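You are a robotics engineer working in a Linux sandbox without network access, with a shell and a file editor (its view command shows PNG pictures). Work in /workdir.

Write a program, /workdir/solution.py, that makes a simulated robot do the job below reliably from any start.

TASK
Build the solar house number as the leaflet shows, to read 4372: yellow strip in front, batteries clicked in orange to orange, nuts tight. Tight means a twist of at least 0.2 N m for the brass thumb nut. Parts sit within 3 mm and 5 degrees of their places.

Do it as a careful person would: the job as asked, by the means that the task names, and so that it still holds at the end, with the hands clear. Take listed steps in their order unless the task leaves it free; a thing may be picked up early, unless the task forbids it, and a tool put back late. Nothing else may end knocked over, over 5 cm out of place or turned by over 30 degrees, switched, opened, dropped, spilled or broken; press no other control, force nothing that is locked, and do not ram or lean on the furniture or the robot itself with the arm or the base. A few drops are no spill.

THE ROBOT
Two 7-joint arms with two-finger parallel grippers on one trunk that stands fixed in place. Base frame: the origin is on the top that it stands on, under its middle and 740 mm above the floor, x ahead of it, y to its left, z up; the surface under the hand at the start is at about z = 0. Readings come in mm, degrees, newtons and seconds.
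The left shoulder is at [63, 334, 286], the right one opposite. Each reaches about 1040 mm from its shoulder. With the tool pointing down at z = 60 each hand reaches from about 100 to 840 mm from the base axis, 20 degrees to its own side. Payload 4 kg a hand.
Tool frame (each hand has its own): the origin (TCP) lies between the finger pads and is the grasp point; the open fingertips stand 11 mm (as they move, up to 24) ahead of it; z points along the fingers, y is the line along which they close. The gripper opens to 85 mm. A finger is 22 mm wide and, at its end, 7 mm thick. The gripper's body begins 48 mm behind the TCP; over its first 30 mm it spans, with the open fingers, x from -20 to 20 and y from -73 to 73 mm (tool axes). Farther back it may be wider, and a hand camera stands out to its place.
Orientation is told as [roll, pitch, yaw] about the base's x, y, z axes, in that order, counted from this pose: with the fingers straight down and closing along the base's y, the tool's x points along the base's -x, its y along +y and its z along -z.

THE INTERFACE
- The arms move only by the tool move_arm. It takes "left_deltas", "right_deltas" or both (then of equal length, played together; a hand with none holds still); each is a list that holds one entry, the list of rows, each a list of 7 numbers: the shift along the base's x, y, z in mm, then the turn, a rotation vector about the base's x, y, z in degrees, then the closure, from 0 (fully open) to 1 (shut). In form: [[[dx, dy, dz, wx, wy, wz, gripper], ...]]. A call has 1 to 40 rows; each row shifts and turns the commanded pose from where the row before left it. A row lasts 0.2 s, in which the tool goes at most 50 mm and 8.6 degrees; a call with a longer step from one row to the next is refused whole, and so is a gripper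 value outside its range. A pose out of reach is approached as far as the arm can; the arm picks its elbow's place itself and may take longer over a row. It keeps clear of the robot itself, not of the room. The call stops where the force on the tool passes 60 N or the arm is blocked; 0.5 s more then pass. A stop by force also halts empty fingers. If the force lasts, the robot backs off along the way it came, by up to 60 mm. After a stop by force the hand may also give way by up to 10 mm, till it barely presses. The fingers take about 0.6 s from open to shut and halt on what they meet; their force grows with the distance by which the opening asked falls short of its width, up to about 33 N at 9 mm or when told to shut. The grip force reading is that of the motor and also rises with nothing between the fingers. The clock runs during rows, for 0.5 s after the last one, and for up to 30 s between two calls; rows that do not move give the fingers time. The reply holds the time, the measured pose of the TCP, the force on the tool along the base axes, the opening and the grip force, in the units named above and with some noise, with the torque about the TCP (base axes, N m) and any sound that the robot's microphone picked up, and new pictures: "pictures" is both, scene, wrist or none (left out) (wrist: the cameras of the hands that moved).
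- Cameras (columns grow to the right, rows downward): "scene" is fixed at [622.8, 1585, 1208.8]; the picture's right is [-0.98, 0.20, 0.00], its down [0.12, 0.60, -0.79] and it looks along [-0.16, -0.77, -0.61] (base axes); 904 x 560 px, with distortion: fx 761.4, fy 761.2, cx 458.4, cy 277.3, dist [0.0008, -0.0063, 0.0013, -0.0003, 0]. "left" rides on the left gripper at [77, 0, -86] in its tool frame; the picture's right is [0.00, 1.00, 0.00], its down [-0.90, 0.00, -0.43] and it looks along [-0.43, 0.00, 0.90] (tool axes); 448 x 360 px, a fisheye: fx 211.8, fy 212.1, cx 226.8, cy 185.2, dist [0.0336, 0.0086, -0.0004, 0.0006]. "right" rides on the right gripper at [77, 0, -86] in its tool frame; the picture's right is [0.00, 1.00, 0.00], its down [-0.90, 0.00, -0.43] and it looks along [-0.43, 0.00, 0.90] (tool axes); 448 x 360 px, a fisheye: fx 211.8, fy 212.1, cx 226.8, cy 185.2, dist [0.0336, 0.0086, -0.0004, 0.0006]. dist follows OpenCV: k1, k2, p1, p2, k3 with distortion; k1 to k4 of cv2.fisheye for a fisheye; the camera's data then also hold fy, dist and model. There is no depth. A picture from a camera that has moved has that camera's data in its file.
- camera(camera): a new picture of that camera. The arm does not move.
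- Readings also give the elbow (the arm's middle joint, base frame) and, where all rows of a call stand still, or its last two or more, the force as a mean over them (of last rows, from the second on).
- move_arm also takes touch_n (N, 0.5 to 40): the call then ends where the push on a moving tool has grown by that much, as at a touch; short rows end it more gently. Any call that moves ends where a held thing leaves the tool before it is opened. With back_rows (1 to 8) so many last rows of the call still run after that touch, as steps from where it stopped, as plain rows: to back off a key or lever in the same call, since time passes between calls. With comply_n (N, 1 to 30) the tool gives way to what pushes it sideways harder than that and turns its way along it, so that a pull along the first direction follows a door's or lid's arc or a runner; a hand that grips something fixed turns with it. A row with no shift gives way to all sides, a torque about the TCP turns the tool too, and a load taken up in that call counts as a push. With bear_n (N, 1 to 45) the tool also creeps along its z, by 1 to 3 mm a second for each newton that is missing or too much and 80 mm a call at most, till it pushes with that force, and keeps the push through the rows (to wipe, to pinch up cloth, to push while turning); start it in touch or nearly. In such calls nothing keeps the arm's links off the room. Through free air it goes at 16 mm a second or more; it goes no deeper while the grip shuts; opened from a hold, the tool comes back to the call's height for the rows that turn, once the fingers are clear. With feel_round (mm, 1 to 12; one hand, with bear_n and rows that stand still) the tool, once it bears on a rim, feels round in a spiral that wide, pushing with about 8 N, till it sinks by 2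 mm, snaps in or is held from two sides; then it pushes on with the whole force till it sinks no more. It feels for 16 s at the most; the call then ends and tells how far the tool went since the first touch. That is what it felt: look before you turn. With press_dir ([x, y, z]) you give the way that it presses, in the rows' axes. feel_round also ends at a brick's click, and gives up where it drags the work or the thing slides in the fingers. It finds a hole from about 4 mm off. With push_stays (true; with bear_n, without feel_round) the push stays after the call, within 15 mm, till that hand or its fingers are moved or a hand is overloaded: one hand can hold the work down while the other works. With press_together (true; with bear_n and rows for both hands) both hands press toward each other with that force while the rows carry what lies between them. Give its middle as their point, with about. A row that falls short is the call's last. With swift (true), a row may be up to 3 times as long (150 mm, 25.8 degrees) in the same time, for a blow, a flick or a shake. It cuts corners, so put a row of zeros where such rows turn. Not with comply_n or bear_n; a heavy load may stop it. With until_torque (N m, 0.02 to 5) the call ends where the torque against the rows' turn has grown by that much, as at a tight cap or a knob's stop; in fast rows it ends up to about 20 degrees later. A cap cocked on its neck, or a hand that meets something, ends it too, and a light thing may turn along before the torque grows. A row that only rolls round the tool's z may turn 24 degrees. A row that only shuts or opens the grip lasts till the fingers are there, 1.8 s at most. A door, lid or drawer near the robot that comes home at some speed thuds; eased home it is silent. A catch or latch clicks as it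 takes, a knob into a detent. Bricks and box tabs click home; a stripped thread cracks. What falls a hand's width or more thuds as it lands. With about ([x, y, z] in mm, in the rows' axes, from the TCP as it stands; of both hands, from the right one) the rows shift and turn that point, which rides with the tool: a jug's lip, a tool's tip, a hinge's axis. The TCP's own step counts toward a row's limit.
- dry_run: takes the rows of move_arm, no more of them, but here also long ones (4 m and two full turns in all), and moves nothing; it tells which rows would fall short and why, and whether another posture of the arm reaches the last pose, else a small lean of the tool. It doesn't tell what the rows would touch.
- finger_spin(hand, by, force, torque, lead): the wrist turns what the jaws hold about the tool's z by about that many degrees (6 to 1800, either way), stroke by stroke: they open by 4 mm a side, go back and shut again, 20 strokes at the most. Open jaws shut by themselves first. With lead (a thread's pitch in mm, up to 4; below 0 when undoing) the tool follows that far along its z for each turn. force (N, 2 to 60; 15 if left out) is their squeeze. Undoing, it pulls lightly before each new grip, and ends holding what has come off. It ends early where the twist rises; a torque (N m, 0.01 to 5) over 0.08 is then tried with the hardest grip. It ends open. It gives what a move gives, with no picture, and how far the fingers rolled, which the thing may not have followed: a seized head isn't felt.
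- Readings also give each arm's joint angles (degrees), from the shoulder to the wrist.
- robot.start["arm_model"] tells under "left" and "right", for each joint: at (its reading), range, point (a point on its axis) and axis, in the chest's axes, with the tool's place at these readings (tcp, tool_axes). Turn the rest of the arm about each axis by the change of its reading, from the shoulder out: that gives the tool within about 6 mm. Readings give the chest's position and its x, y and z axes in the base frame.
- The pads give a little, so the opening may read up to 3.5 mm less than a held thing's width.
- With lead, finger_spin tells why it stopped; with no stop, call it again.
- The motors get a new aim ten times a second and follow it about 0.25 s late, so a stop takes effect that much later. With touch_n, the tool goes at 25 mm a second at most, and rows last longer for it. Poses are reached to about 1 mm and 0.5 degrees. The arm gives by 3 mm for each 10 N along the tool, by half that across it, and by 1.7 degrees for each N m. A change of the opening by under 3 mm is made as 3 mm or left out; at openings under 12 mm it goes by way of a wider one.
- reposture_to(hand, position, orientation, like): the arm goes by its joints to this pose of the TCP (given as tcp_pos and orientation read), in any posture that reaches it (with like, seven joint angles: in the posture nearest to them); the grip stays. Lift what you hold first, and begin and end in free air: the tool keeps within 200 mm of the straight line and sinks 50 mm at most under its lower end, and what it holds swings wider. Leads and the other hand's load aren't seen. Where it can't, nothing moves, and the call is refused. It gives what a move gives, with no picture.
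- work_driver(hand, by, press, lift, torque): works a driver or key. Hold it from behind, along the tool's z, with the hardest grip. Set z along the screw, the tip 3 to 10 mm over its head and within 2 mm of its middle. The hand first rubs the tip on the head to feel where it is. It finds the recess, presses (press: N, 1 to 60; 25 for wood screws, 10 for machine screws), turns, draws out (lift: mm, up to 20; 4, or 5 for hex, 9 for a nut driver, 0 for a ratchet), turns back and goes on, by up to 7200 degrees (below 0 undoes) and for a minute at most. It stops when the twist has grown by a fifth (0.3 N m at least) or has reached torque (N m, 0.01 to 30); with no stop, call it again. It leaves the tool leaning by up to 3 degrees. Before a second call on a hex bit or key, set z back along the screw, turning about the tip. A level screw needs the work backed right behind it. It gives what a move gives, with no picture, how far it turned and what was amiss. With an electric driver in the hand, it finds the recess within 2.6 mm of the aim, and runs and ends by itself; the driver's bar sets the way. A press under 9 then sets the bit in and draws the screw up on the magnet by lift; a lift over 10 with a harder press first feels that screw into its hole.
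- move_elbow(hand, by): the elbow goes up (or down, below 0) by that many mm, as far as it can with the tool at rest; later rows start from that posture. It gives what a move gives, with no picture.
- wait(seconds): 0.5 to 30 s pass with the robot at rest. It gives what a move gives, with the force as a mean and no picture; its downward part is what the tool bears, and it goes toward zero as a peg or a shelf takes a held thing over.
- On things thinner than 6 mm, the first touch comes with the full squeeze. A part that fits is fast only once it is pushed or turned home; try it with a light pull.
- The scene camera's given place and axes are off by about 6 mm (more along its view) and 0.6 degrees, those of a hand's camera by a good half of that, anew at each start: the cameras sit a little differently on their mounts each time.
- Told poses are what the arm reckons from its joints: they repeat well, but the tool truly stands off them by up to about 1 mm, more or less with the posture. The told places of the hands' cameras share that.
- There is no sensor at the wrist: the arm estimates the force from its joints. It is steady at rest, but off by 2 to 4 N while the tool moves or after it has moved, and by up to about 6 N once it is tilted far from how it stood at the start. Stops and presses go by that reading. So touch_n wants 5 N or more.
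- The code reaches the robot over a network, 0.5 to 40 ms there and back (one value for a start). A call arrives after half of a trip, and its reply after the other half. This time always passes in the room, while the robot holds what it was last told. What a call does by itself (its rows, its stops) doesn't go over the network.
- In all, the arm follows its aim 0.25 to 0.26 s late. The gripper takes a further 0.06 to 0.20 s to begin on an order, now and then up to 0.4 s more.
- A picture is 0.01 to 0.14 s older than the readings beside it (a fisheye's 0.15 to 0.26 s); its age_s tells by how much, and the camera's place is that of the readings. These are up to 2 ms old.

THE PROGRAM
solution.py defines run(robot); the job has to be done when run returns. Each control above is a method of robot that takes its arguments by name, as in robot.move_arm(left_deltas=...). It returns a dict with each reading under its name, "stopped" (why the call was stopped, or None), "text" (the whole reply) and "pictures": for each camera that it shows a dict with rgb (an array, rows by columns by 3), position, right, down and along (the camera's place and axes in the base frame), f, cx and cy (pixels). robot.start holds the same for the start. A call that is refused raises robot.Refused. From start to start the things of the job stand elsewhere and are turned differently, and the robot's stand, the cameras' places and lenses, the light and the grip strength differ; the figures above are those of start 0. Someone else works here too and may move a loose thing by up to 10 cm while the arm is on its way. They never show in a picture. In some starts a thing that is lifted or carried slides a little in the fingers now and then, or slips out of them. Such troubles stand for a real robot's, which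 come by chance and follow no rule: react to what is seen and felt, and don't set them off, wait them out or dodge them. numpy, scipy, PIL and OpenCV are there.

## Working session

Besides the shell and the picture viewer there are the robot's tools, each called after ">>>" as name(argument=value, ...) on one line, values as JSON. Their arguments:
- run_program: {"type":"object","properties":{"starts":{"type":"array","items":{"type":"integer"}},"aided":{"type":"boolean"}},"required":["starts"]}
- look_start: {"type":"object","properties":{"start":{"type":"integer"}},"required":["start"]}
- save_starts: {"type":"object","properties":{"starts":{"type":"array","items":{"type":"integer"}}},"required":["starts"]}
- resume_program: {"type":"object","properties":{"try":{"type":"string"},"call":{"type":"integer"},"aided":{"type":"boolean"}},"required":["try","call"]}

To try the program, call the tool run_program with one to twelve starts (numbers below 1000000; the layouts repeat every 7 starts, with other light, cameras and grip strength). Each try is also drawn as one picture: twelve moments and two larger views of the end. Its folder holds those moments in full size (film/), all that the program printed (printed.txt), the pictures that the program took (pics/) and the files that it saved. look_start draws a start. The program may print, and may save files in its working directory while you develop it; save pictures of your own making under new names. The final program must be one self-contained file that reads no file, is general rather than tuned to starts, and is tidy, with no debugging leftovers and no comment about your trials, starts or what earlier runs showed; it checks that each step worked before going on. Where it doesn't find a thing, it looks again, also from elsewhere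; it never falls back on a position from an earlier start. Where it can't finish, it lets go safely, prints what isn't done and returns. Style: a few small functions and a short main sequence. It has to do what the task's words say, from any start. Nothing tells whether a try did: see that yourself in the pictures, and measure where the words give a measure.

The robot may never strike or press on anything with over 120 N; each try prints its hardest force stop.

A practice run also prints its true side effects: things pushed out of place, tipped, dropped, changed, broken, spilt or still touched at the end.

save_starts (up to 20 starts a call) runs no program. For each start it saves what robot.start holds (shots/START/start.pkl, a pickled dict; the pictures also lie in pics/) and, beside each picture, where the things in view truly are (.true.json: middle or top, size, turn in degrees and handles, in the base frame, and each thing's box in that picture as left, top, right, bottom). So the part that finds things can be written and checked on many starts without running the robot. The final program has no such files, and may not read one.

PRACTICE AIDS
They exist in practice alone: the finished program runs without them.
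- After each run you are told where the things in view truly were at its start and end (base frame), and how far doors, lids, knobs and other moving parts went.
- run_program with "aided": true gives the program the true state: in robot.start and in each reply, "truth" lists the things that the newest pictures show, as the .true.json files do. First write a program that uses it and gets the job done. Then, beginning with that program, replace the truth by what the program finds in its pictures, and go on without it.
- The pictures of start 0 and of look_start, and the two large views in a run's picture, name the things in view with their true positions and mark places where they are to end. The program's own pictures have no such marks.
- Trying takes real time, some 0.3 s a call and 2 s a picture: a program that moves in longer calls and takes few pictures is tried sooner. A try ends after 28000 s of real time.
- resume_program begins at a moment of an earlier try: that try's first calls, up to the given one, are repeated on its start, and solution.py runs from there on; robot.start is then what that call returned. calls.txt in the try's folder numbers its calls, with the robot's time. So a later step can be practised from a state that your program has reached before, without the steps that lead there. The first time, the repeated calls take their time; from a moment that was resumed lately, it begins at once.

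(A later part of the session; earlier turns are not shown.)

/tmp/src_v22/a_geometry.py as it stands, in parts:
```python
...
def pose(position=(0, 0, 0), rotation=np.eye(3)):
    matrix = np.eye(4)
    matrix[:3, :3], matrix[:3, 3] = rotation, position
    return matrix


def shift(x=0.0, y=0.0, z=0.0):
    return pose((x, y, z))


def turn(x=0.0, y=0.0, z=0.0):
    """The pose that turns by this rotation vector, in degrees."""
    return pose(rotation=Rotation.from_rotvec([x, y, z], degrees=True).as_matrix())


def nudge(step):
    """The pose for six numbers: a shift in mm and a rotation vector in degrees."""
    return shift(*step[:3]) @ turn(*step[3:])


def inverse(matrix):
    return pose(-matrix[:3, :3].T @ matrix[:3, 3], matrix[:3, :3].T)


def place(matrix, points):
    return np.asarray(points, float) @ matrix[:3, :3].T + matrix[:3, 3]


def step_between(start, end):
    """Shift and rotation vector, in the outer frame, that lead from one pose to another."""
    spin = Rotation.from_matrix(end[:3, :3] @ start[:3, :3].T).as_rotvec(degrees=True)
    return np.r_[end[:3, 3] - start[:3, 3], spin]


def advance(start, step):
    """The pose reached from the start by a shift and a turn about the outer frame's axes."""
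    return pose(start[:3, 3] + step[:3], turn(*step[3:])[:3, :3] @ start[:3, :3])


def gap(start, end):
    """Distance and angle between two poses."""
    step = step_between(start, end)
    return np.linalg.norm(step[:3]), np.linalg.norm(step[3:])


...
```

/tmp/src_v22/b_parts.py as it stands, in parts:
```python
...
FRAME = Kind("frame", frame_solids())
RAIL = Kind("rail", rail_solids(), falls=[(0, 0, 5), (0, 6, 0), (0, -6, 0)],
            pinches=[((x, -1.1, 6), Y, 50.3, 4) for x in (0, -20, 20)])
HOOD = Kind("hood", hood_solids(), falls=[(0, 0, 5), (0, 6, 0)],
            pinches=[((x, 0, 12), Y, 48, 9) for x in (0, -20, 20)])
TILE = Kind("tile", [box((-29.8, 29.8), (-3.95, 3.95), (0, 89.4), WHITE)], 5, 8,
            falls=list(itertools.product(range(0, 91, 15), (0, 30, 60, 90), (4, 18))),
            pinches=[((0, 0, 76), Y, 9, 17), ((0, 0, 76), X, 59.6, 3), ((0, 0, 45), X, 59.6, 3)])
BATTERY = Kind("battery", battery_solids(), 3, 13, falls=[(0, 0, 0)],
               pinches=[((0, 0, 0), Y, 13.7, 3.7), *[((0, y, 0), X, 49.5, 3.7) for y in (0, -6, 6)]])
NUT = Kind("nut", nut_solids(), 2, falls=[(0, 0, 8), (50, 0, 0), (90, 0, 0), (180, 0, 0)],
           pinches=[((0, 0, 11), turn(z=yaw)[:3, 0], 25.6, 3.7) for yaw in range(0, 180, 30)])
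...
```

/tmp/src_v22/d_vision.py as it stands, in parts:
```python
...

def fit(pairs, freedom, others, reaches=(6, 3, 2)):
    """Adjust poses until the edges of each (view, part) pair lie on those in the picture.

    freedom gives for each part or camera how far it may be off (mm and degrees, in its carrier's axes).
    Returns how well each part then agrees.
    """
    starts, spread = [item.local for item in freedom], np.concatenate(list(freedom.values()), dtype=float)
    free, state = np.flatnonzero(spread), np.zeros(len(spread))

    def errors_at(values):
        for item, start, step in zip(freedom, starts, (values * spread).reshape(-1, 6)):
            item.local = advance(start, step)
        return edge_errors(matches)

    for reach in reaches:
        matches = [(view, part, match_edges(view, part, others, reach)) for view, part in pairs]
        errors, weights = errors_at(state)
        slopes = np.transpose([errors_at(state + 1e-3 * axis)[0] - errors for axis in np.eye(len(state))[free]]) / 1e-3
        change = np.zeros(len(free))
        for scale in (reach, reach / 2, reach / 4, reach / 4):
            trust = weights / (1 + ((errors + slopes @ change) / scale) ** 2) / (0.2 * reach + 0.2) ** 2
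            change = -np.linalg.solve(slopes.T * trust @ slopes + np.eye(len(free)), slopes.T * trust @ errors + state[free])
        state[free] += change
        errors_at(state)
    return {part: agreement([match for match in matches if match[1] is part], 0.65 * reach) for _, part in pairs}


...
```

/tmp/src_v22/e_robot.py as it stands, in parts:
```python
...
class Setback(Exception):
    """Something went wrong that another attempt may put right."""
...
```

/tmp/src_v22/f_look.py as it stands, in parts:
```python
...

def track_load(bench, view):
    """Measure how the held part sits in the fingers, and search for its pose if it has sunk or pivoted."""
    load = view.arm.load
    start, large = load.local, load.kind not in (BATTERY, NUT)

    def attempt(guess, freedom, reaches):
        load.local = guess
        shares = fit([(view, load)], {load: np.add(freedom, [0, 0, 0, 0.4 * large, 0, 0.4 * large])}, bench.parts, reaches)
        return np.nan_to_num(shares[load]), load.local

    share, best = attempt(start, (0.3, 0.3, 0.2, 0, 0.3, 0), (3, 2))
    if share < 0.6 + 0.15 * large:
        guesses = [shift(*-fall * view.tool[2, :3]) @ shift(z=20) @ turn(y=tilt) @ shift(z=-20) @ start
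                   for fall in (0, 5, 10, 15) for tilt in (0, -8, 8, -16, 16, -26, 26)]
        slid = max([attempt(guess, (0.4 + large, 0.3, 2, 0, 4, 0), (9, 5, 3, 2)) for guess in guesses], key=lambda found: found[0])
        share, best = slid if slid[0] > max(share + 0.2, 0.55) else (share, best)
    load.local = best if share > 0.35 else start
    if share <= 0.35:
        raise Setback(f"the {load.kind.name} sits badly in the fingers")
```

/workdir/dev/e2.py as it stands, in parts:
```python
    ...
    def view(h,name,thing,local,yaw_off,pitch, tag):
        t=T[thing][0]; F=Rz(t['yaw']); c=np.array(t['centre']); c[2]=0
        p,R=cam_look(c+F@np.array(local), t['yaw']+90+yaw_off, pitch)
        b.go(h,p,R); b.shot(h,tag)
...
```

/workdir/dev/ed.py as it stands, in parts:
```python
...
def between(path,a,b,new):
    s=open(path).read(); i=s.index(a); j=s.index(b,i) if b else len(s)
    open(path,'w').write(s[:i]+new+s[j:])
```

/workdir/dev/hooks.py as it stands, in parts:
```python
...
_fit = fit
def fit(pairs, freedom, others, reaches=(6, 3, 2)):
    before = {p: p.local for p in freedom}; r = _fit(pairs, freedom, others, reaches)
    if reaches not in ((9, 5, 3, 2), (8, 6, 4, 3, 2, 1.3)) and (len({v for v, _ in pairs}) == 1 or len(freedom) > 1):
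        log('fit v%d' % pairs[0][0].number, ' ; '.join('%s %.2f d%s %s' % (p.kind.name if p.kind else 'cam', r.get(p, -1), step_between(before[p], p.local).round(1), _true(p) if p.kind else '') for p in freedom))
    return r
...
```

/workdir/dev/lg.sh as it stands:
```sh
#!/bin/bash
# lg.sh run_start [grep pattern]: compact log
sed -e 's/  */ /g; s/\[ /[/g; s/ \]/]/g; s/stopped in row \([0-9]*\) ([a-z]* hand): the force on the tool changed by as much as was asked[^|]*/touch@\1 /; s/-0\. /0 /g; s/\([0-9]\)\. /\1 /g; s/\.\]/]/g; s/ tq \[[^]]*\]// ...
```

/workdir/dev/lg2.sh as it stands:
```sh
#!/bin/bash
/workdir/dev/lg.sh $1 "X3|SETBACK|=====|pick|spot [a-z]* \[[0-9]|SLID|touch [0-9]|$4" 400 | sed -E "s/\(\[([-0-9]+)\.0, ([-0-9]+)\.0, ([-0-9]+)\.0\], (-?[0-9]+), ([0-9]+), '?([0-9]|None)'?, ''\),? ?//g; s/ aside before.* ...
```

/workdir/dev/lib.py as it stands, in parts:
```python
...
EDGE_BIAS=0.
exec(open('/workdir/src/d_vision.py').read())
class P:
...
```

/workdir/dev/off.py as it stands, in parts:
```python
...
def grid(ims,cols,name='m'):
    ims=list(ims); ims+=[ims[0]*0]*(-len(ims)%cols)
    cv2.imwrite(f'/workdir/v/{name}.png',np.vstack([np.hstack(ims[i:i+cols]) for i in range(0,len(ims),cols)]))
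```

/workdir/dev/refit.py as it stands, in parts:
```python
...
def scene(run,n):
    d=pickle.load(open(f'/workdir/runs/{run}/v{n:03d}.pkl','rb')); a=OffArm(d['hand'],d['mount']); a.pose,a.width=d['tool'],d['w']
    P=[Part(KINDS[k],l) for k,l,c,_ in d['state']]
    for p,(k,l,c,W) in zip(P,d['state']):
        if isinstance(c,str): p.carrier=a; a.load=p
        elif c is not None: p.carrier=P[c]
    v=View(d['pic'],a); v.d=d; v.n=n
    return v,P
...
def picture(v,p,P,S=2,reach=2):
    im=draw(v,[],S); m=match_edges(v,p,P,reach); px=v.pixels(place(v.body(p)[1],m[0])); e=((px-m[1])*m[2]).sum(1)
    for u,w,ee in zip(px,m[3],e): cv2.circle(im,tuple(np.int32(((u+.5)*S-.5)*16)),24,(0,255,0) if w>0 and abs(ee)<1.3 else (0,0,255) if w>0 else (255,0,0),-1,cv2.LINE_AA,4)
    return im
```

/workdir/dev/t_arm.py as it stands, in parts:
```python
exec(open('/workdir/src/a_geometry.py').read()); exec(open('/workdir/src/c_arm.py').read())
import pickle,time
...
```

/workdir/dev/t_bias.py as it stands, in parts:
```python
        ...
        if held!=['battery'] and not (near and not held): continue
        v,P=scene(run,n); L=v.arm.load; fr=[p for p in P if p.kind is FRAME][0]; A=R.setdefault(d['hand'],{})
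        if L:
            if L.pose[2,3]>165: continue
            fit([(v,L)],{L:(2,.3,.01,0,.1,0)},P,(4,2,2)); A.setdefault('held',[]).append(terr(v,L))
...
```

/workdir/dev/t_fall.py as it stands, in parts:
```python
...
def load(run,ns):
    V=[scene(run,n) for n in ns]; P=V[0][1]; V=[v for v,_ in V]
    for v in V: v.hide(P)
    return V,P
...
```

```bash
cd /workdir; export OMP_NUM_THREADS=1 OPENBLAS_NUM_THREADS=1; cat > dev/t_load.py <<'E'
"""Chained in-hand tracking over saved runs; writes one line per view to stdout."""
import sys; sys.path.insert(0,'/workdir/dev'); from refit import *
class B: pass
def terr(v,p):
    T=[t for t in v.d['truth'] or [] if p.kind.name in t['name'] and 'rack' not in t['name']]
    if not T: return np.full(4,np.nan)
    c=place(p.pose,[0,0,{'frame':64.5,'rail':11,'hood':12,'tile':45,'battery':0,'nut':8}.get(p.kind.name,0)])
    if p.kind is RAIL: c=c-1.15*p.pose[:3,1]
    t=min(T,key=lambda t:np.linalg.norm(c-t['centre'])); return np.r_[(c-t['centre'])@v.tool[:3,:3],0 if p.kind is BATTERY else p.tilt-t['tilt']]
for run in sys.argv[1:]:
    mine=None
    for f in sorted(glob.glob(f'/workdir/runs/{run}/v*.pkl')):
        n=int(f[-7:-4]); d=pickle.load(open(f,'rb'))
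        if not any(isinstance(c,str) for k,l,c,_ in d['state']): mine=None; continue
        v,P=scene(run,n); L=v.arm.load; b=B(); b.parts=P; first=mine is None
        if not first: L.local=mine
        before=L.local; e0=terr(v,L); t=time.process_time()
        try: track_load(b,v); r='ok'
        except Setback: r='BAD'
        mine=L.local; pad=inverse(before)@shift(z=15); s=step_between(before@pad,mine@pad)
        print(json.dumps(dict(run=run,n=n,kind=L.kind.name,first=first,r=r,w=float(d['w']),step=s.round(1).tolist(),e0=e0.round(1).tolist(),e=terr(v,L).round(1).tolist(),cpu=time.process_time()-t)),flush=True)
E
cat > dev/t_load.sh <<'E'
#!/bin/bash
cd /workdir; export OMP_NUM_THREADS=1 OPENBLAS_NUM_THREADS=1
ls runs | grep -E "^0(18|19|2[0-9])_" | grep -E "${2:-.}" > /tmp/tl_runs
python3 dev/t_load.py $(awk 'NR%2' /tmp/tl_runs) > /tmp/tl_a 2>/tmp/tl_err & python3 dev/t_load.py $(awk 'NR%2==0' /tmp/tl_runs) > /tmp/tl_b 2>>/tmp/tl_err; wait; cat /tmp/tl_a /tmp/tl_b > /tmp/tl_$1.json; tail -3 /tmp/tl_err
E
cat > dev/t_load_sum.py <<'E'
import sys,json,numpy as np; np.set_printoptions(precision=1,suppress=True,linewidth=200)
R=sorted([json.loads(l) for l in open(f'/tmp/tl_{sys.argv[1]}.json')],key=lambda r:(r['kind'],r['run'],r['n']))
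for k in ('tile','rail','hood','battery','nut'):
    A=[r for r in R if r['kind']==k]; E=np.array([r['e'] for r in A]); E=E[~np.isnan(E[:,0])]
    print(k,len(A),'bad',sum(r['r']=='BAD' for r in A),'median',np.median(E,0),'p90',np.percentile(abs(E),90,axis=0),'cpu %.1f'%np.mean([r['cpu'] for r in A]))
    if len(sys.argv)>2 and k in sys.argv[2]:
        last=None
        for r in A:
            big=np.abs(r['step']).max()>1.8; wrong=np.nanmax(np.abs(np.nan_to_num(r['e']))/[2,2,2.5,3])>1
            if (big or wrong or r['r']=='BAD') and not (not big and last==(r['run'],r['n']-1)): print('  ',r['run'].replace('_start','/'),r['n'],'F' if r['first'] else ' ',r['r'],'w%.0f'%r['w'],np.array(r['step']),*(['was',np.array(r['e0']),'now',np.array(r['e']),'WRONG'*int(wrong)] if r['e'][0]==r['e'][0] else []))
            if big or wrong or r['r']=='BAD': last=(r['run'],r['n'])
E
chmod +x dev/t_load.sh; time dev/t_load.sh old; python3 dev/t_load_sum.py old tile,rail,hood,battery,nut | sed 's/  */ /g; s/\[ /[/g; s/-0\. /0 /g; s/\. / /g'
```

```text
tile 323 bad 18 median [0 -0.1 -0.1 0.2] p90 [1.1 1 1.5 0.8] cpu 0.1
 018/2 37 ok w9 [0.6 0.2 4.3 0.1 0.1 -0.1] was [-0.3 0 -5.5 -0.7] now [0.3 0.1 -1.3 -0.6] 
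 018/2 38 ok w8 [1.6 0.6 9.8 0.5 4.9 0.1] was [0.3 -1.3 -7.8 0.1] now [4.3 -1 1.8 4.9] WRONG
 018/2 39 ok w8 [-1.3 -0.1 -1.5 -0.1 -6.2 0.2] was [5.4 -1.3 1.4 6.7] now [0 -1.3 0.2 0.4] 
 018/2 53 ok w8 [0.6 0 0.1 0 -0.2 0 ] was [0.3 -1 -4.7 0.5] now [0.8 -0.9 -4.6 0.4] WRONG
 019/2 12 F ok w9 [0.6 0.2 2.8 0 -3 0.2] was [0.8 0.5 -3.7 -2.9] now [0.1 0.7 -0.9 0 ] 
 020/0 19 F ok w9 [1.1 -0.4 3.1 -0.1 -0.5 -0.3] was [0.1 0.1 -4.3 0.2] now [1 -0.3 -1.2 0.5] 
 020/1 11 F ok w9 [0.5 0.2 3.5 0 -2.3 0.1] was [-0.2 1.6 -3.3 -1.8] now [-0.7 1.8 0.2 0.1] 
 020/1 16 F ok w9 [1 0.3 5.5 -0.1 -0.7 0.5] was [-0.1 0.2 -7.8 0.1] now [0.6 0.6 -2.3 0.7] 
 020/1 21 ok w9 [0.3 -0.1 3.8 -0.1 -0.5 0.1] was [0.1 1.5 -4.9 0.2] now [0.1 1.5 -1.1 0.4] 
 020/2 18 F ok w9 [-1 0.3 5.5 -0.3 1.2 0.5] was [0.1 0.1 -5.9 -0.8] now [-0.4 0.5 -0.2 0.5] 
 020/2 23 ok w9 [0.6 0.1 3.2 0.1 0 -0.1] was [-0.1 -0.5 -3.9 0.3] now [0.5 -0.5 -0.8 0.2] 
 023/100 19 F ok w9 [1.8 -0.6 1.3 -0.1 2.5 -0.5] was [-2.9 0.2 -2.8 0.2] now [0 -0.3 -1.4 0.2] 
 023/100 26 F ok w60 [-4.5 0.3 7.1 0.2 -2.2 0.2] was [1.4 -0.4 -8.1 -0.9] now [-3.2 0 -0.7 1.3] WRONG
 023/100 37 F ok w9 [0.2 -0.7 3.5 -0.2 1.4 -0.5] was [-1.2 -0.6 -3.7 -1.9] now [-0.5 -1.2 -0.2 -0.6] 
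 023/100 52 F BAD w60 [0 0 0 0 0 0.] was [-0.5 0.2 -1.2 -179.9] now [-0.5 0.2 -1.2 -179.9] WRONG
 023/100 90 F BAD w60 [0 0 0 0 0 0.] was [-1.2 0.4 0.4 -0.8] now [-1.2 0.4 0.4 -0.8] 
 023/101 18 F ok w60 [-0.1 -0.4 0 -0.1 0 0.2] was [0.3 0.4 -1.4 -179.9] now [0.2 0 -1.3 -179.8] WRONG
 023/101 57 F BAD w9 [0 0 0 0 0 0.] was [0.3 -0.9 -0.4 0.3] now [0.3 -0.9 -0.4 0.3] 
 023/101 64 F ok w60 [-0.3 -0.1 -0.1 -0.2 0.3 0.1] was [0 0.1 -1.3 -178.8] now [-0.3 0 -1.5 -178.9] WRONG
 023/101 75 F ok w60 [3.9 0 7.2 0.1 11.8 -0.1] was [0.5 0.6 0.3 0.1] now [5.2 0.6 8.9 11.9] WRONG
 023/103 15 F BAD w9 [0 0 0 0 0 0.] was [-0.8 -0.4 0.6 -0.2] now [-0.8 -0.4 0.6 -0.2] 
 023/103 44 F ok w60 [-0.4 -0.1 0 -0.2 0.1 0.1] was [-0.8 -0.1 0.1 -178.6] now [-1.2 -0.3 0.1 -178.6] WRONG
 023/103 51 F ok w60 [3.8 0 3.3 -0.1 8.1 0.1] was [0.6 0.1 0.4 -0.1] now [4.9 0.1 4.5 8 ] WRONG
 023/103 58 F BAD w60 [0 0 0 0 0 0.] was [-0.8 -0.6 0.8 0 ] now [-0.8 -0.6 0.8 0 ] 
 023/104 15 F BAD w9 [0 0 0 0 0 0.] was [0 0.2 0.7 -0.1] now [0 0.2 0.7 -0.1] 
 023/104 22 F BAD w60 [0 0 0 0 0 0.] was [-1.3 -0.1 -0.4 0.3] now [-1.3 -0.1 -0.4 0.3] 
 023/104 43 F ok w9 [-1 0.6 -1.2 0.4 24 0.1] was [0.8 -0.2 0 0.1] now [9.4 0.2 -3.7 5.3] WRONG
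 023/104 50 F ok w60 [0.1 0 0.1 -0.1 -0.1 0.1] was [-0.3 0.1 -0.8 -179.7] now [-0.2 0.1 -0.7 -179.6] WRONG
 023/105 18 F BAD w60 [0 0 0 0 0 0.] was [-0.9 0.4 -5 -0.9] now [-0.9 0.4 -5 -0.9] WRONG
 023/105 25 F ok w60 [-0.3 -0.1 -0.3 -0.3 0.4 0.3] was [-1.3 -0.4 0.5 -178.8] now [-1.6 -0.4 0.2 -178.7] WRONG
 023/108 29 F ok w9 [0.9 -0.6 3.2 -0.1 2.3 -0.5] was [-1.9 -0.4 -3.2 -2.9] now [0 -1 0 -0.6] 
 023/108 33 F BAD w9 [0 0 0 0 0 0.] was [-0.8 0.2 0 -0.1] now [-0.8 0.2 0 -0.1] 
 023/110 20 F BAD w9 [0 0 0 0 0 0.] was [-0.1 0.3 -0.2 0 ] now [-0.1 0.3 -0.2 0 ] 
 023/110 27 F ok w60 [-0.5 0.2 0.2 0.2 0 0 ] was [0.3 0.2 -0.2 -179.8] now [-0.1 0.3 0 -179.9] WRONG
 023/110 34 F ok w60 [3.1 0 6.2 -0.1 10.6 0.1] was [0.4 -0.3 0.6 0 ] now [4.1 -0.3 8.1 10.6] WRONG
 023/110 41 F ok w60 [4.6 0.1 7.2 0.1 -20.1 0 ] was [-0.7 -0.1 -0.8 0 ] now [3.5 -0.1 3.9 20.1] WRONG
 023/110 58 F BAD w60 [0 0 0 0 0 0.] was [0 -0.5 -3 -1.8] now [0 -0.5 -3 -1.8] WRONG
 023/110 65 F ok w9 [0 -0.6 2 -0.1 1.1 -0.5] was [0.8 0.2 -3.2 -1.8] now [1.2 -0.4 -1.1 -0.7] 
 023/110 76 F ok w60 [-0.3 0 0.2 0.1 -7 0 ] was [-4.4 -0.3 -6 -178.8] now [-5.1 -0.3 -5 -172 ] WRONG
 023/110 83 F BAD w60 [0 0 0 0 0 0.] was [-0.6 0.5 -0.8 0.2] now [-0.6 0.5 -0.8 0.2] 
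 023/98 33 F BAD w9 [0 0 0 0 0 0.] was [-0.1 -0.6 0 0.1] now [-0.1 -0.6 0 0.1] 
 023/99 15 F ok w60 [-1.1 -0.4 1.5 -0.1 9 -0.4] was [-0.6 -0.7 -0.6 0.2] now [3.6 -1 1.7 -8.8] WRONG
 023/99 40 F BAD w60 [0 0 0 0 0 0.] was [-1.6 -0.3 -0.4 -179.9] now [-1.6 -0.3 -0.4 -179.9] WRONG
 023/99 54 F BAD w60 [0 0 0 0 0 0.] was [-1.1 -0.7 -0.1 0.3] now [-1.1 -0.7 -0.1 0.3] 
 024/33 37 F ok w9 [-3.3 0.1 8.4 0.1 11.7 0.1]
 024/33 44 F ok w9 [0.4 0.5 5.8 0.1 -0.6 0.3]
 024/34 19 F BAD w9 [0 0 0 0 0 0.]
 024/34 21 ok w9 [-6.9 0.1 4.7 -0.2 27.3 0.5]
 024/34 22 ok w9 [5.5 -0.2 6 -0.2 22.5 0.3]
 024/37 23 F ok w9 [-0.1 0.6 2.4 0.1 1 0.5]
 024/40 15 F ok w9 [0.9 0.2 3.8 0 -2.7 0.1]
rail 58 bad 0 median [-0.2 0.1 0.2 0.3] p90 [0.7 0.7 0.7 0.7] cpu 1.0
 019/5 30 ok w50 [0.1 0 -0.2 -0.2 -4.7 -0.1] was [-0.8 -0.1 0.5 -3.6] now [-0.4 -0.1 0.2 0.5] 
 020/0 29 ok w50 [0.2 -0.1 -0.1 -0.1 -4.5 0.1] was [-0.4 0.1 0.8 -3.5] now [0 0.1 0.7 0.4] 
 020/0 30 ok w50 [0.3 0 -0.4 0 -5.3 0 ] was [-0.8 -0.2 0.2 -4.7] now [-0.2 -0.1 -0.1 0.6] 
 020/0 31 ok w50 [0.3 0 -0.5 0.3 -5 0.1] was [-1 0.5 0.7 -3.8] now [-0.4 0.5 0.3 0.8] 
 020/0 33 ok w50 [-0.2 0 -0.2 -0.1 3.9 -0.1] was [-0.4 0 0.7 -3.9] now [-0.8 0 0.4 -0.1] 
 020/1 28 F ok w50 [-1.1 0 4.8 -0.3 -0.7 -0.3] was [2.2 0.9 -5.6 -0.9] now [1.1 0.9 -0.8 -0.1] 
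 020/5 35 ok w50 [0.2 0 -0.3 0.1 -5.1 0 ] was [-0.7 0 0.5 -4.8] now [-0.2 0 0.2 0.3] 
 020/5 36 ok w50 [0.2 0 -0.5 0 -5.2 0 ] was [-0.9 -0.2 0.7 -4.7] now [-0.4 -0.2 0.3 0.4] 
 024/33 49 ok w50 [0 0 3.6 -0.2 0 0 ]
hood 36 bad 0 median [0.2 -0.1 -0.1 0.2] p90 [1 0.6 0.8 0.6] cpu 0.3
battery 205 bad 0 median [-0.5 0.2 0.1 0 ] p90 [2.1 0.8 1.5 0 ] cpu 0.4
 018/3 46 ok w14 [-2.8 0 -2.8 0 9.3 0 ] was [0.5 0.5 3.4 0 ] now [-1.2 0.5 0.8 0 ] 
 018/5 44 ok w14 [-0.8 0 1.2 0 -0.7 0 ] was [-2.2 -0.2 0.7 0 ] now [-3.1 -0.3 1.9 0 ] WRONG
 020/1 33 ok w14 [-2.4 0 3.4 0 -3.4 0 ] was [0.7 1 -1.4 0 ] now [-2.1 1 2 0 ] WRONG
 020/5 40 ok w14 [-0.1 0.2 1.1 0 -3.1 0 ] was [-0.6 0.2 -0.3 0 ] now [-1 0.4 0.7 0 ] 
 020/5 42 F ok w14 [-2.9 -0.1 2.2 0 10.3 0 ] was [0.1 0.1 -0.7 0 ] now [-1.4 -0.1 1.4 0 ] 
 020/6 44 ok w14 [-0.4 0 -0.1 0 0.1 0 ] was [-1.9 0.6 0.8 0 ] now [-2.2 0.6 0.7 0 ] WRONG
 024/33 61 F ok w14 [-2 0.1 -2.9 0 9.1 0 ]
 024/35 32 ok w14 [0.2 0 0 0 -2.7 0 ]
 024/36 40 ok w14 [-2.3 0 2.8 0 -2.8 0 ]
 024/36 56 F ok w14 [-3.7 0 -2.8 0 9.1 0 ]
 024/38 40 ok w14 [-2 0 2.6 0 -3.5 0 ]
 024/38 42 F ok w14 [-1.7 -0.1 -3.7 0 8.1 0 ]
 024/39 42 F ok w14 [-1.8 -0.1 -2 0 21.3 0 ]
 024/41 35 F ok w14 [-3.3 -0.3 3.3 0 -0.4 0 ]
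 024/41 46 ok w14 [-1.3 0.1 -5.5 0 14.3 0 ]
 024/41 47 ok w14 [0 -0.1 -2.9 0 14.6 0 ]
 024/41 76 ok w14 [-2.3 -0.2 2.9 0 -2.4 0 ]
 024/41 78 F ok w13 [-3.1 0.1 -4.4 0 11.3 0 ]
 024/41 80 ok w13 [-1 -0.1 2.6 0 -3.8 0 ]
nut 101 bad 0 median [-0.1 0.1 -0.1 0.1] p90 [1.4 0.8 0.7 0.9] cpu 0.2
 020/1 67 F ok w26 [0.4 -0.1 0.1 0 -0.2 0 ] was [2.3 1.3 -0.4 -179.9] now [2.6 1.2 -0.3 -179.7] WRONG
 023/100 168 F ok w25 [-2.1 0 2.9 0 -0.5 0 ] was [-0.6 -0.4 0.8 0 ] now [-2.8 -0.4 3.7 -0.5] WRONG
 023/101 179 F ok w25 [0.3 0.2 -0.9 0 10.5 0 ] was [-0.8 0.2 0.5 0.2] now [1 0.3 -0.1 10.5] WRONG
 023/98 116 F ok w26 [-0.7 0 1.4 0 -7.3 0 ] was [-0.2 -0.5 -1 0.1] now [-1.8 -0.5 0.6 7.2] WRONG
 023/98 127 F ok w26 [-2.2 -0.1 2.7 0 -0.4 0 ] was [-0.4 -0.1 0 0.8] now [-2.6 -0.2 2.7 0.4] WRONG
 024/37 146 F ok w25 [-1.4 0.2 2.6 0 -6.2 0 ]
 024/39 61 F ok w25 [-0.6 0 5.7 0 -0.2 0 ]
real	2m5.400s
user	3m32.724s
sys	0m17.324s
```

```bash
cd /workdir; python3 - <<'E'
import sys; sys.path.insert(0,'dev'); from ed import *
sub('src/a_geometry.py',[('''def nudge(step):
    """The pose for six numbers: a shift in mm and a rotation vector in degrees."""
    return shift(*step[:3]) @ turn(*step[3:])


''',''),
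('''def advance(start, step):
    """The pose reached from the start by a shift and a turn about the outer frame's axes."""
    return pose(start[:3, 3] + step[:3], turn(*step[3:])[:3, :3] @ start[:3, :3])
''','''def advance(start, step, pivot=None):
    """The pose reached from the start by a shift and a turn about the outer frame's axes, through its origin or a pivot."""
    pivot = start[:3, 3] if pivot is None else pivot
    return shift(*pivot + step[:3]) @ turn(*step[3:]) @ shift(*-pivot) @ start
''')])
sub('src/d_vision.py',[('def fit(pairs, freedom, others, reaches=(6, 3, 2)):','def fit(pairs, freedom, others, reaches=(6, 3, 2), pivot=None):'),
('item.local = advance(start, step)','item.local = advance(start, step, pivot)')])
between('src/f_look.py','def track_load(',None,'''def track_load(bench, view):
    """Measure how the held part sits in the fingers, and search for its pose if it has sunk or pivoted."""
    load, pads = view.arm.load, 18 * Z
    start, large = load.local, load.kind not in (BATTERY, NUT)

    def attempt(fall, tilt, freedom, reaches):
        load.local = advance(start, np.r_[-fall * view.tool[2, :3], 0, tilt, 0], pads)
        share = np.nan_to_num(fit([(view, load)], {load: freedom}, bench.parts, reaches, pads)[load])
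        return share - gap(start, load.local)[1] / 100, load.local

    share, best = attempt(0, 0, (0.4, 0.3, 0.2, 0.5, 0.3, 0.4) if large else (0.8, 0.3, 0, 0, 0.2, 0), (4, 3, 2))
    if share < 0.55 + 0.2 * large:
        freedom = (0.6, 0.3, 2, 1.5, 3, 0.4) if large else (0, 0.3, 2, 0, 3, 0)
        slid = max([attempt(fall, tilt, freedom, (9, 5, 3, 2)) for fall in (0, 5, 10) for tilt in (0, -8, 8, -16, 16)],
                   key=lambda found: found[0])
        share, best = slid if slid[0] > max(share + 0.15, 0.5) else (share, best)
    load.local = best if share > 0.3 else start
    if share <= 0.3:
        raise Setback(f"the {load.kind.name} sits badly in the fingers")
''')
sub('dev/hooks.py',[('def fit(pairs, freedom, others, reaches=(6, 3, 2)):','def fit(pairs, freedom, others, reaches=(6, 3, 2), pivot=None):'),('r = _fit(pairs, freedom, others, reaches)','r = _fit(pairs, freedom, others, reaches, pivot)')])
sub('dev/t_load.py',[("        v,P=scene(run,n); L=v.arm.load;","        v,P=scene(run,n); L=v.arm.load; fr=[p for p in P if p.kind is FRAME][0]\n        if abs(place(inverse(fr.pose),L.middle)[1])>(125 if L.kind in (RAIL,HOOD) else 40) or (L.kind is TILE and d['w']>30): continue\n        pass;")])
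E
grep -n "nudge" src/*.py; dev/t_load.sh new; python3 dev/t_load_sum.py new tile,rail,hood,battery,nut | sed 's/  */ /g; s/\[ /[/g; s/-0\. /0 /g; s/\. / /g'
```

```text
tile 275 bad 2 median [0 -0.1 -0.2 0.2] p90 [0.9 1.1 1.6 0.6] cpu 0.0
 018/2 37 ok w9 [0.6 0.1 4.1 0.1 0 0 ] was [-0.3 0 -5.5 -0.7] now [0.3 0 -1.4 -0.6] 
 018/2 38 ok w8 [-0.1 0.4 6.1 0.6 -1.3 0.3] was [0.3 -1.3 -7.9 0 ] now [-0.3 -1.1 -1.8 -0.6] 
 018/2 53 ok w8 [-0.7 -0.1 5.5 -0.1 -0.1 0 ] was [1 -0.8 -6.7 0.3] now [0.2 -0.9 -1.2 0.3] 
 019/2 12 F ok w9 [0.3 0.2 3.7 -0.1 -2.6 0.2] was [0.8 0.5 -3.7 -2.9] now [0 0.8 0 -0.3] 
 020/0 19 F ok w9 [0.7 -0.4 3.7 0 -0.4 -0.3] was [0.1 0.1 -4.3 0.2] now [0.7 -0.4 -0.6 0.5] 
 020/1 11 F ok w9 [0.3 0.2 4 0 -1.9 0 ] was [-0.2 1.6 -3.3 -1.8] now [-0.6 1.8 0.7 -0.3] 
 020/1 16 F ok w9 [-0.2 0.4 7.7 -0.3 -0.3 0.3] was [-0.1 0.2 -7.8 0.1] now [-0.4 0.8 -0.1 0.5] 
 020/1 21 ok w9 [-0.2 0 5.1 -0.2 -0.1 0 ] was [-0.3 1.4 -4.9 0.1] now [-0.5 1.5 0.3 0.2] 
 020/2 18 F ok w9 [-0.6 0.4 4.8 -0.5 1.2 0.3] was [0.1 0.1 -5.9 -0.8] now [0 0.7 -0.9 0.5] 
 020/2 23 ok w9 [0.4 -0.1 3.5 0.1 0.1 0 ] was [-0.1 -0.4 -3.9 0.2] now [0.3 -0.4 -0.4 0.2] 
 023/100 37 F ok w9 [0.4 -0.6 3.1 0.1 1.4 -0.5] was [-1.2 -0.6 -3.7 -1.9] now [-0.3 -1.2 -0.6 -0.6] 
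 023/104 15 F BAD w9 [0 0 0 0 0 0.] was [0 0.2 0.7 -0.1] now [0 0.2 0.7 -0.1] 
 023/104 43 F BAD w9 [0 0 0 0 0 0.] was [0.8 -0.2 0 0.1] now [0.8 -0.2 0 0.1] 
 023/108 29 F ok w9 [0.8 -0.5 3.5 0.1 2.3 -0.5] was [-1.9 -0.4 -3.2 -2.9] now [-0.1 -1 0.2 -0.6] 
 023/110 65 F ok w9 [0.7 -0.6 0.1 0 0.3 -0.5] was [0.8 0.2 -3.2 -1.8] now [1.6 -0.4 -3.1 -1.5] WRONG
 024/33 44 F ok w9 [0 0.4 6.5 -0.1 -0.5 0.3]
 024/34 19 F ok w9 [0.8 0.5 8.1 -2.3 0 0.5]
 024/40 15 F ok w9 [0.7 0.2 4.2 0 -2.4 0.1]
rail 58 bad 0 median [-0.2 0.1 0.2 0.2] p90 [0.7 0.7 0.8 0.7] cpu 0.4
 019/5 30 ok w50 [0.2 0 0.2 -0.1 -3.7 -0.1] was [-0.8 -0.1 0.5 -3.5] now [-0.4 -0.1 0.6 -0.5] 
 020/0 29 ok w50 [0.2 -0.1 -0.1 -0.1 -4.5 0.1] was [-0.4 0.1 0.8 -3.6] now [0 0.1 0.7 0.4] 
 020/0 30 ok w50 [0.3 0 -0.4 -0.1 -5.3 0 ] was [-0.8 -0.2 0.2 -4.7] now [-0.2 -0.1 -0.1 0.5] 
 020/0 31 ok w50 [0.1 -0.1 0.1 0.3 -3.7 0.2] was [-1 0.5 0.7 -3.7] now [-0.7 0.5 0.9 -0.5] 
 020/0 33 ok w50 [-0.1 0 -0.7 -0.1 2.9 -0.1] was [-0.4 0 1 -3.8] now [-0.7 0 0.2 -0.9] 
 020/1 28 F ok w50 [-1 0 4.7 -0.5 -0.7 -0.4] was [2.2 0.9 -5.6 -0.9] now [1.1 0.9 -0.9 0 ] 
 020/5 35 ok w50 [0.2 0 -0.3 0.2 -5.1 0 ] was [-0.7 0 0.5 -4.8] now [-0.2 0 0.2 0.3] 
 020/5 36 ok w50 [0.2 -0.1 0.4 0.1 -3.7 0.1] was [-0.9 -0.2 0.7 -4.7] now [-0.5 -0.2 1.2 -1.1] 
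 024/33 49 ok w50 [0 0 3.5 -0.3 0 0 ]
hood 36 bad 0 median [0.2 -0.1 -0.1 0.2] p90 [1 0.6 0.8 0.6] cpu 0.2
battery 196 bad 0 median [-0.5 0.2 -0.1 0 ] p90 [1.2 0.7 0.8 0 ] cpu 0.1
 018/3 46 ok w14 [-1.2 -0.1 -4.9 0 11.2 0 ] was [0.6 0.5 3.2 0 ] now [0.7 0.5 -1.4 0 ] 
 020/1 33 ok w14 [-2 0 2.8 0 -2.3 0 ] was [1 1 -1.6 0 ] now [-1.3 1 1.2 0 ] 
 020/5 42 F ok w14 [-1.8 -0.1 0.5 0 12.2 0 ] was [0.1 0.1 -0.7 0 ] now [-0.1 0 -0.3 0 ] 
 020/6 44 ok w14 [-0.3 0.1 0 0 0 0 ] was [-2.5 0.5 1.3 0 ] now [-2.7 0.6 1.3 0 ] WRONG
 024/33 57 F ok w14 [-1.9 -0.1 0 0 0 0 ]
 024/33 58 ok w14 [0.2 0 0.5 0 -4.5 0 ]
 024/33 61 F ok w14 [-2.5 0 0 0 0 0 ]
 024/36 39 F ok w14 [-1.9 0 0 0 0 0 ]
 024/36 56 F ok w14 [-0.7 0 -7.6 0 13.8 0 ]
 024/38 40 ok w14 [-3 0 3.2 0 -0.1 0 ]
 024/38 42 F ok w14 [-2.8 -0.2 0 0 0 0 ]
 024/39 42 F ok w14 [-0.7 -0.1 -5.1 0 13.6 0 ]
 024/41 46 ok w14 [-0.7 0.2 -6.1 0 13.9 0 ]
 024/41 47 ok w14 [1.2 -0.1 -4 0 15.3 0 ]
 024/41 78 F ok w13 [-2.7 0 0 0 0 0 ]
nut 76 bad 0 median [0 0.2 -0.2 0 ] p90 [0.8 1 0.8 0.9] cpu 0.1
 020/1 67 F ok w26 [0.5 0 0 0 0 0 ] was [2.3 1.3 -0.4 -179.9] now [2.8 1.3 -0.4 -179.8] WRONG
 024/37 146 F ok w25 [0.2 0.2 -0.2 0 -4.5 0 ]
```

```bash
cd /workdir; export OMP_NUM_THREADS=1 OPENBLAS_NUM_THREADS=1; python3 - <<'E'
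import sys; sys.path.insert(0,'dev'); from ed import *
sub('src/f_look.py',[('''        load.local = advance(start, np.r_[-fall * view.tool[2, :3], 0, tilt, 0], pads)
        share = np.nan_to_num(fit([(view, load)], {load: freedom}, bench.parts, reaches, pads)[load])
''','''        load.local = advance(shift(*-fall * view.tool[2, :3]) @ start, np.r_[0, 0, 0, 0, tilt, 0], pads)
        share = np.nan_to_num(fit([(view, load)], {load: freedom}, bench.parts, reaches, pads)[load])
'''),('''for fall in (0, 5, 10) for tilt in (0, -8, 8, -16, 16)],
                   key''','''for fall in (0, 4, 9)[:2 + large]
                    for tilt in (0, -8, 8, -16, 16)], key''')])
E
python3 - <<'E'
import sys; sys.path.insert(0,'dev'); from refit import *
ims=[]
for r,n in (('024_start39',61),('024_start39',62),('024_start37',146),('024_start37',147),('023_start104',15),('023_start104',43)):
    v,P=scene(r,n)
    if not v.arm.load: print('none',r,n); continue
    print(r,n,v.d['w'],step_between(shift(),v.arm.load.local),v.arm.load.middle)
    ims.append(picture(v,v.arm.load,P,5,3)[5*130:5*300,5*197:5*260])
grid(ims,7)
E
```

```text
024_start39 61 25.3 [   5.19    0.     29.07 -137.97  -79.66   39.56] [138.45  30.45 178.08]
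none 024_start39 62
024_start37 146 25.2 [   5.27    0.     30.13 -110.93 -110.93   28.83] [ 290.48 -199.07  178.49]
none 024_start37 147
023_start104 15 9.1 [   0.09    0.     82.8     0.   -180.     -0.  ] [362.48 572.43 206.37]
023_start104 43 9.1 [  0.88   0.    83.89   0.   180.     0.  ] [359.78 542.85 206.62]
```

View /workdir/v/m.png

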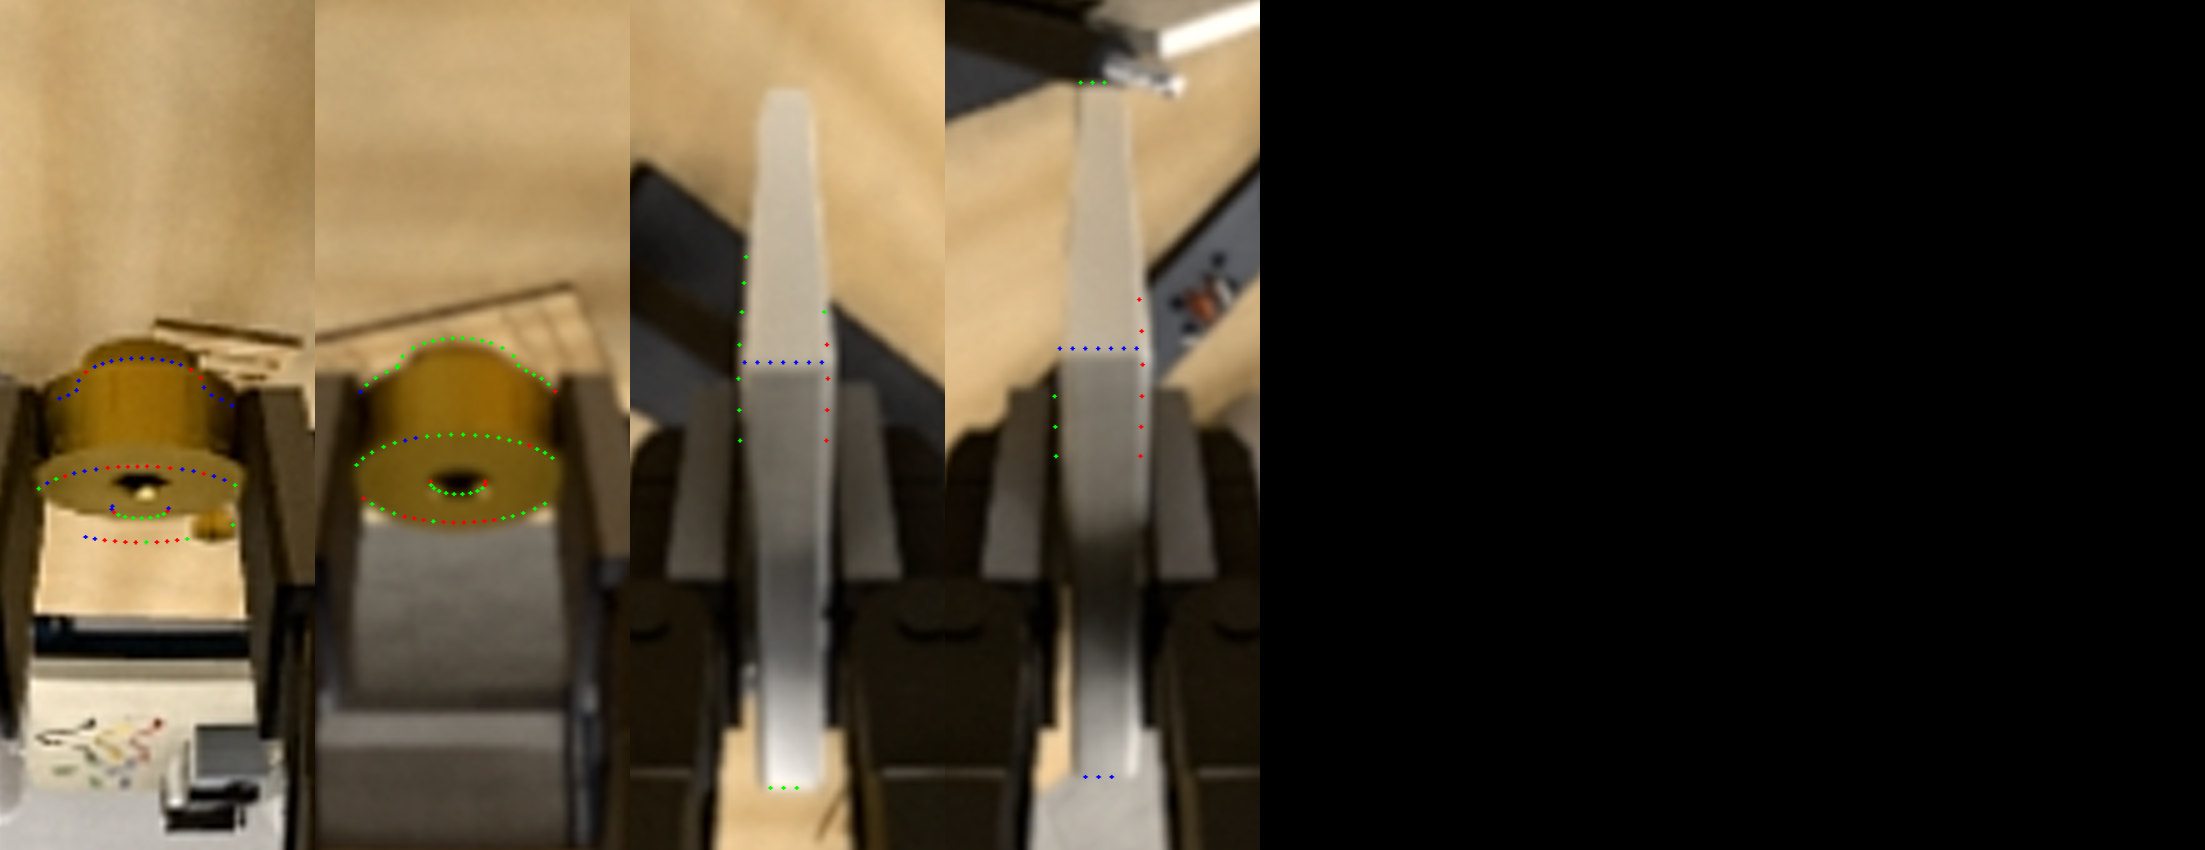

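```bash
cd /workdir; for s in 39 32 43; do echo "--- $s"; dev/lg.sh 024_start$s "SETBACK|SLID|=====|pick|fit|touch [0-9]|spot" 170 | sed 's/ aside before.*//' | awk '/===== nut 2/{p=1} p' | uniq -f2 | head -24; done
```

```text
--- 39
[346 t807] ===== nut 2
[346 t807] pick nut right lean 10 [-43 3 0 126 2 60 7]
[350 t845] fit v66 nut 0.88 d[0.1 0 0 0 0 0] 
[352 t847] fit v67 nut 0.83 d[-0.1 -0.1 0 0 0 0] 
[359 t860] fit v68 nut 0.84 d[-0.6 -0.1 -0.2 0 0 -0] 
[363 t866] touch 8 height -0.27
[365 t868] pick nut right lean 0 [78 15 0 110 0 55 -29]
[368 t874] fit v69 nut 0.84 d[-0.3 1 0 0 0 0] 
[370 t876] fit v70 nut 0.74 d[-0.1 -0.5 0 0 0 0] 
[377 t890] fit v71 nut 0.88 d[-0.2 0 0 0 0 -0] 
[377 t890] fit v71 frame 0.62 d[0.3 1 0 0 0 -0] ; rail nan d[0 0 0 0 0 0] ; hood 0.92 d[0.5 -0.1 0.1 0 0 -0] 
[380 t892] fit v72 nut 0.89 d[0.1 -0.1 0 0 0 0] 
[380 t892] fit v72 frame 0.72 d[-0.3 2 0 0 0 -0.2] ; rail nan d[0 -0.2 0 0 0 -0.1] ; hood 0.00 d[0 0 0.1 0 0 0.1] 
[382 t896] fit v73 hood 0.19 d[-4 7.1 0 0 0 -0.3] 
[384 t899] fit v74 hood 0.39 d[2.4 -9.7 0 0 0 -0] 
[386 t902] fit v75 hood 0.58 d[0.1 5.7 0 0 0 0] 
[386 t902] SETBACK the frame has been moved
[388 t906] fit v76 nut 0.88 d[0 0.1 0 0 0 0] 
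[388 t906] fit v76 frame 0.55 d[0.2 0.5 0 0 0 -0.1] ; rail nan d[0 0 0 0 0 0] ; hood 0.90 d[0.5 0 0.1 0 0 0] 
[391 t909] fit v77 nut 0.90 d[0 0 0 0 0 -0] 
[391 t909] fit v77 frame 0.72 d[-0.2 1.3 0 0 0 -0.1] ; rail nan d[0 -0.2 0 0 0 -0] ; hood 0.00 d[0.3 0.2 0.1 0 0 0.1] 
[393 t913] fit v78 hood 0.47 d[-1.3 7.2 0 0 0 -0.8] 
[395 t915] fit v79 hood 0.24 d[1.1 -2.7 0 0 0 -0.1] 
[397 t918] fit v80 hood 0.56 d[0.2 5.1 0 0 0 0] 
--- 32
[336 t781] ===== nut 2
[336 t781] pick nut right lean 10 [-43 3 0 126 2 60 8]
[340 t819] fit v63 nut 0.92 d[0.2 1.4 0 0 0 0] 
[342 t821] fit v64 nut 0.83 d[-0.1 -0.1 0 0 0 0] 
[349 t835] fit v65 nut 0.83 d[-0.5 -0.1 -0.2 0 -0.1 -0] 
[353 t841] touch 8 height -0.22
[355 t843] pick nut right lean 0 [78 15 0 110 0 55 -29]
[358 t849] fit v66 nut 0.82 d[0.3 0.3 0 0 0 0] 
[360 t852] fit v67 nut 0.04 d[-2.8 0.3 0 0 0 0] 
[360 t852] SETBACK the nut is no longer where it was
[373 t881] spot nut [68, 69, 70, 71] [([85.0, -19.0, 7.0], -121, 0, None, 'new')] cpu 19
[373 t881] pick nut right lean 32 [23 13 -34 128 -34 48 118]
[378 t922] fit v72 nut 0.93 d[0 -0.2 0 0 0 0] 
[380 t924] fit v73 nut 0.95 d[0.4 0.1 0 0 0 0] 
[385 t932] fit v74 nut 0.85 d[0.8 -0.2 0.1 0 -0.2 -0] 
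[389 t938] touch 8 height -0.79
[391 t940] pick nut right lean 0 [78 15 0 110 0 55 76]
[394 t947] fit v75 nut 0.86 d[-0.6 0.4 0 0 0 0] 
[396 t949] fit v76 nut 0.84 d[0.4 -0.1 0 0 0 0] 
[402 t959] fit v77 nut 0.92 d[-0.2 -0.1 -0.1 0 0 0] 
[402 t959] fit v77 frame 0.64 d[-1.2 0.2 0 0 0 -0] ; rail nan d[0.1 0 0 0 0 0] ; hood 0.90 d[0.4 0 0.1 0 0 -0.1] 
[405 t962] fit v78 nut 0.92 d[0.1 0 -0.1 0 -0.1 -0] 
[405 t962] fit v78 frame 0.59 d[-0.3 0.5 0 0 0 -0] ; rail nan d[0 0 0 0 0 0] ; hood 0.84 d[0.5 0 0.1 0 0 -0] 
[424 t1134] touch 8 height -0.64
--- 43
[320 t712] ===== nut 2
[320 t712] pick nut right lean 10 [96 30 -15 90 1 69 -41]
[326 t754] fit v64 nut 0.93 d[-1.1 -0.5 0 0 0 0] 
[328 t756] fit v65 nut 0.00 d[0 0 0 0 0 0] 
[328 t756] SETBACK the nut is no longer where it was
[342 t789] SETBACK no free way for the arm
[342 t789] spot nut [66, 67] [([-45.0, 165.0, 7.0], -68, 0, None, 'new')] cpu 8
[364 t873] spot nut [68, 69, 70, 71] [([-46.0, 165.0, 8.0], 16, 0, None, 'new')] cpu 20
[364 t873] pick nut right lean 0 [102 32 0 83 0 65 -56]
[371 t913] fit v72 nut 0.83 d[-0.8 0.5 0 0 0 0] 
[373 t915] fit v73 nut 0.80 d[-0.2 -0.4 0 0 0 0] 
[380 t929] fit v74 nut 0.92 d[-0.3 0 -0.2 0 0 0] 
[380 t929] fit v74 frame 0.85 d[-0.3 -0.1 0 0 0 -0.1] ; rail 0.70 d[0.1 -0.4 0 0 0 0] ; hood 0.94 d[-0.6 0.2 0 0 0 0.1] 
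[383 t932] fit v75 nut 0.91 d[0 0 0 0 -0.1 0] 
[383 t932] fit v75 frame 0.77 d[-0.1 -0.3 0 0 0 0] ; rail 0.53 d[0 0 0 0 0 0.1] ; hood 0.94 d[-0.2 0.3 0.1 0 0 -0] 
[404 t1118] touch 8 height -0.14
```

```bash
cd /workdir; dev/lg.sh 024_start37 "SETBACK|SLID|=====|pick|touch [0-9]|spot|no free" 150 | sed 's/ aside before.*//' | awk '/===== nut 1/{p=1} p' | head -40
```

```text
[294 t523] ===== nut 1
[294 t523] pick nut left lean 20 [73 41 0 70 -22 68 -89]
[309 t568] touch 8 height 0.86
[311 t571] pick nut right lean 0 [83 26 0 93 0 61 -131]
[355 t806] touch 8 height 0.06
[357 t807] ===== nut 2
[368 t828] spot nut [68, 69, 70, 71] [([226.0, 198.0, 12.0], -45, 50, None, 'new')] cpu 24
[387 t898] spot nut [72, 73, 74, 75] [] cpu 18
[398 t939] spot nut [76, 77, 78, 79] [] cpu 25
[411 t988] spot nut [80, 81, 82, 83] [] cpu 20
[424 t1034] spot nut [84, 85, 86, 87] [] cpu 13
[442 t1096] spot nut [88, 89, 90, 91] [([-12.0, 47.0, 13.0], -70, 90, None, 'new')] cpu 23
[466 t1189] spot nut [92, 93, 94, 95] [] cpu 19
[481 t1241] spot nut [96, 97, 98, 99] [([13.0, -391.0, 13.0], -86, 90, None, 'new')] cpu 19
[497 t1304] spot nut [100, 101, 102, 103] [([7.0, -394.0, 7.0], -17, 0, None, 'new')] cpu 11
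[497 t1304] pick nut right lean 32 [-135 8 0 132 -1 72 -1]
[511 t1371] SETBACK the nut slipped out of the fingers
[525 t1404] spot nut [106, 107, 108, 109] [] cpu 12
[541 t1449] spot nut [110, 111, 112, 113] [] cpu 11
[553 t1482] spot nut [114, 115, 116, 117] [([21.0, -461.0, 12.0], -32, 90, None, 'new')] cpu 15
[570 t1536] spot nut [118, 119, 120, 121] [([21.0, -461.0, 11.0], -34, 90, None, 'new')] cpu 11
[570 t1536] pick nut right lean 45 [-118 25 0 118 -4 82 -4]
[585 t1598] SETBACK the nut slipped out of the fingers
[596 t1616] spot nut [124, 125, 126, 127] [([540.0, -468.0, 12.0], 168, 93, None, 'new')] cpu 14
[608 t1652] spot nut [128, 129, 130, 131] [] cpu 6
[622 t1687] spot nut [132, 133, 134, 135] [] cpu 7
[634 t1717] spot nut [136, 137, 138, 139] [([290.0, -198.0, 9.0], 152, 49, None, 'new')] cpu 13
[645 t1750] spot nut [140, 141, 142, 143] [([291.0, -199.0, 9.0], 153, 49, None, 'new')] cpu 17
[645 t1750] pick nut right lean 20 [58 17 23 112 3 69 -153]
[660 t1812] SLID [-3.1 0.2 3.1 0 -6.2 -0] 
[663 t1819] touch 8 height -2.45
[677 t1844] spot nut [147, 148, 149, 150] [([295.0, -198.0, 8.0], -14, 0, None, 'new')] cpu 18
[677 t1844] pick nut right lean 0 [29 3 0 125 0 52 -73]
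[682 t1871] SETBACK the nut is no longer where it was
[695 t1892] spot nut [153, 154, 155, 156] [([259.0, -244.0, 7.0], 48, 0, None, 'new')] cpu 12
[695 t1892] pick nut left lean 0 [71 46 0 57 0 77 -88]
[734 t2119] touch 8 height -0.44
```

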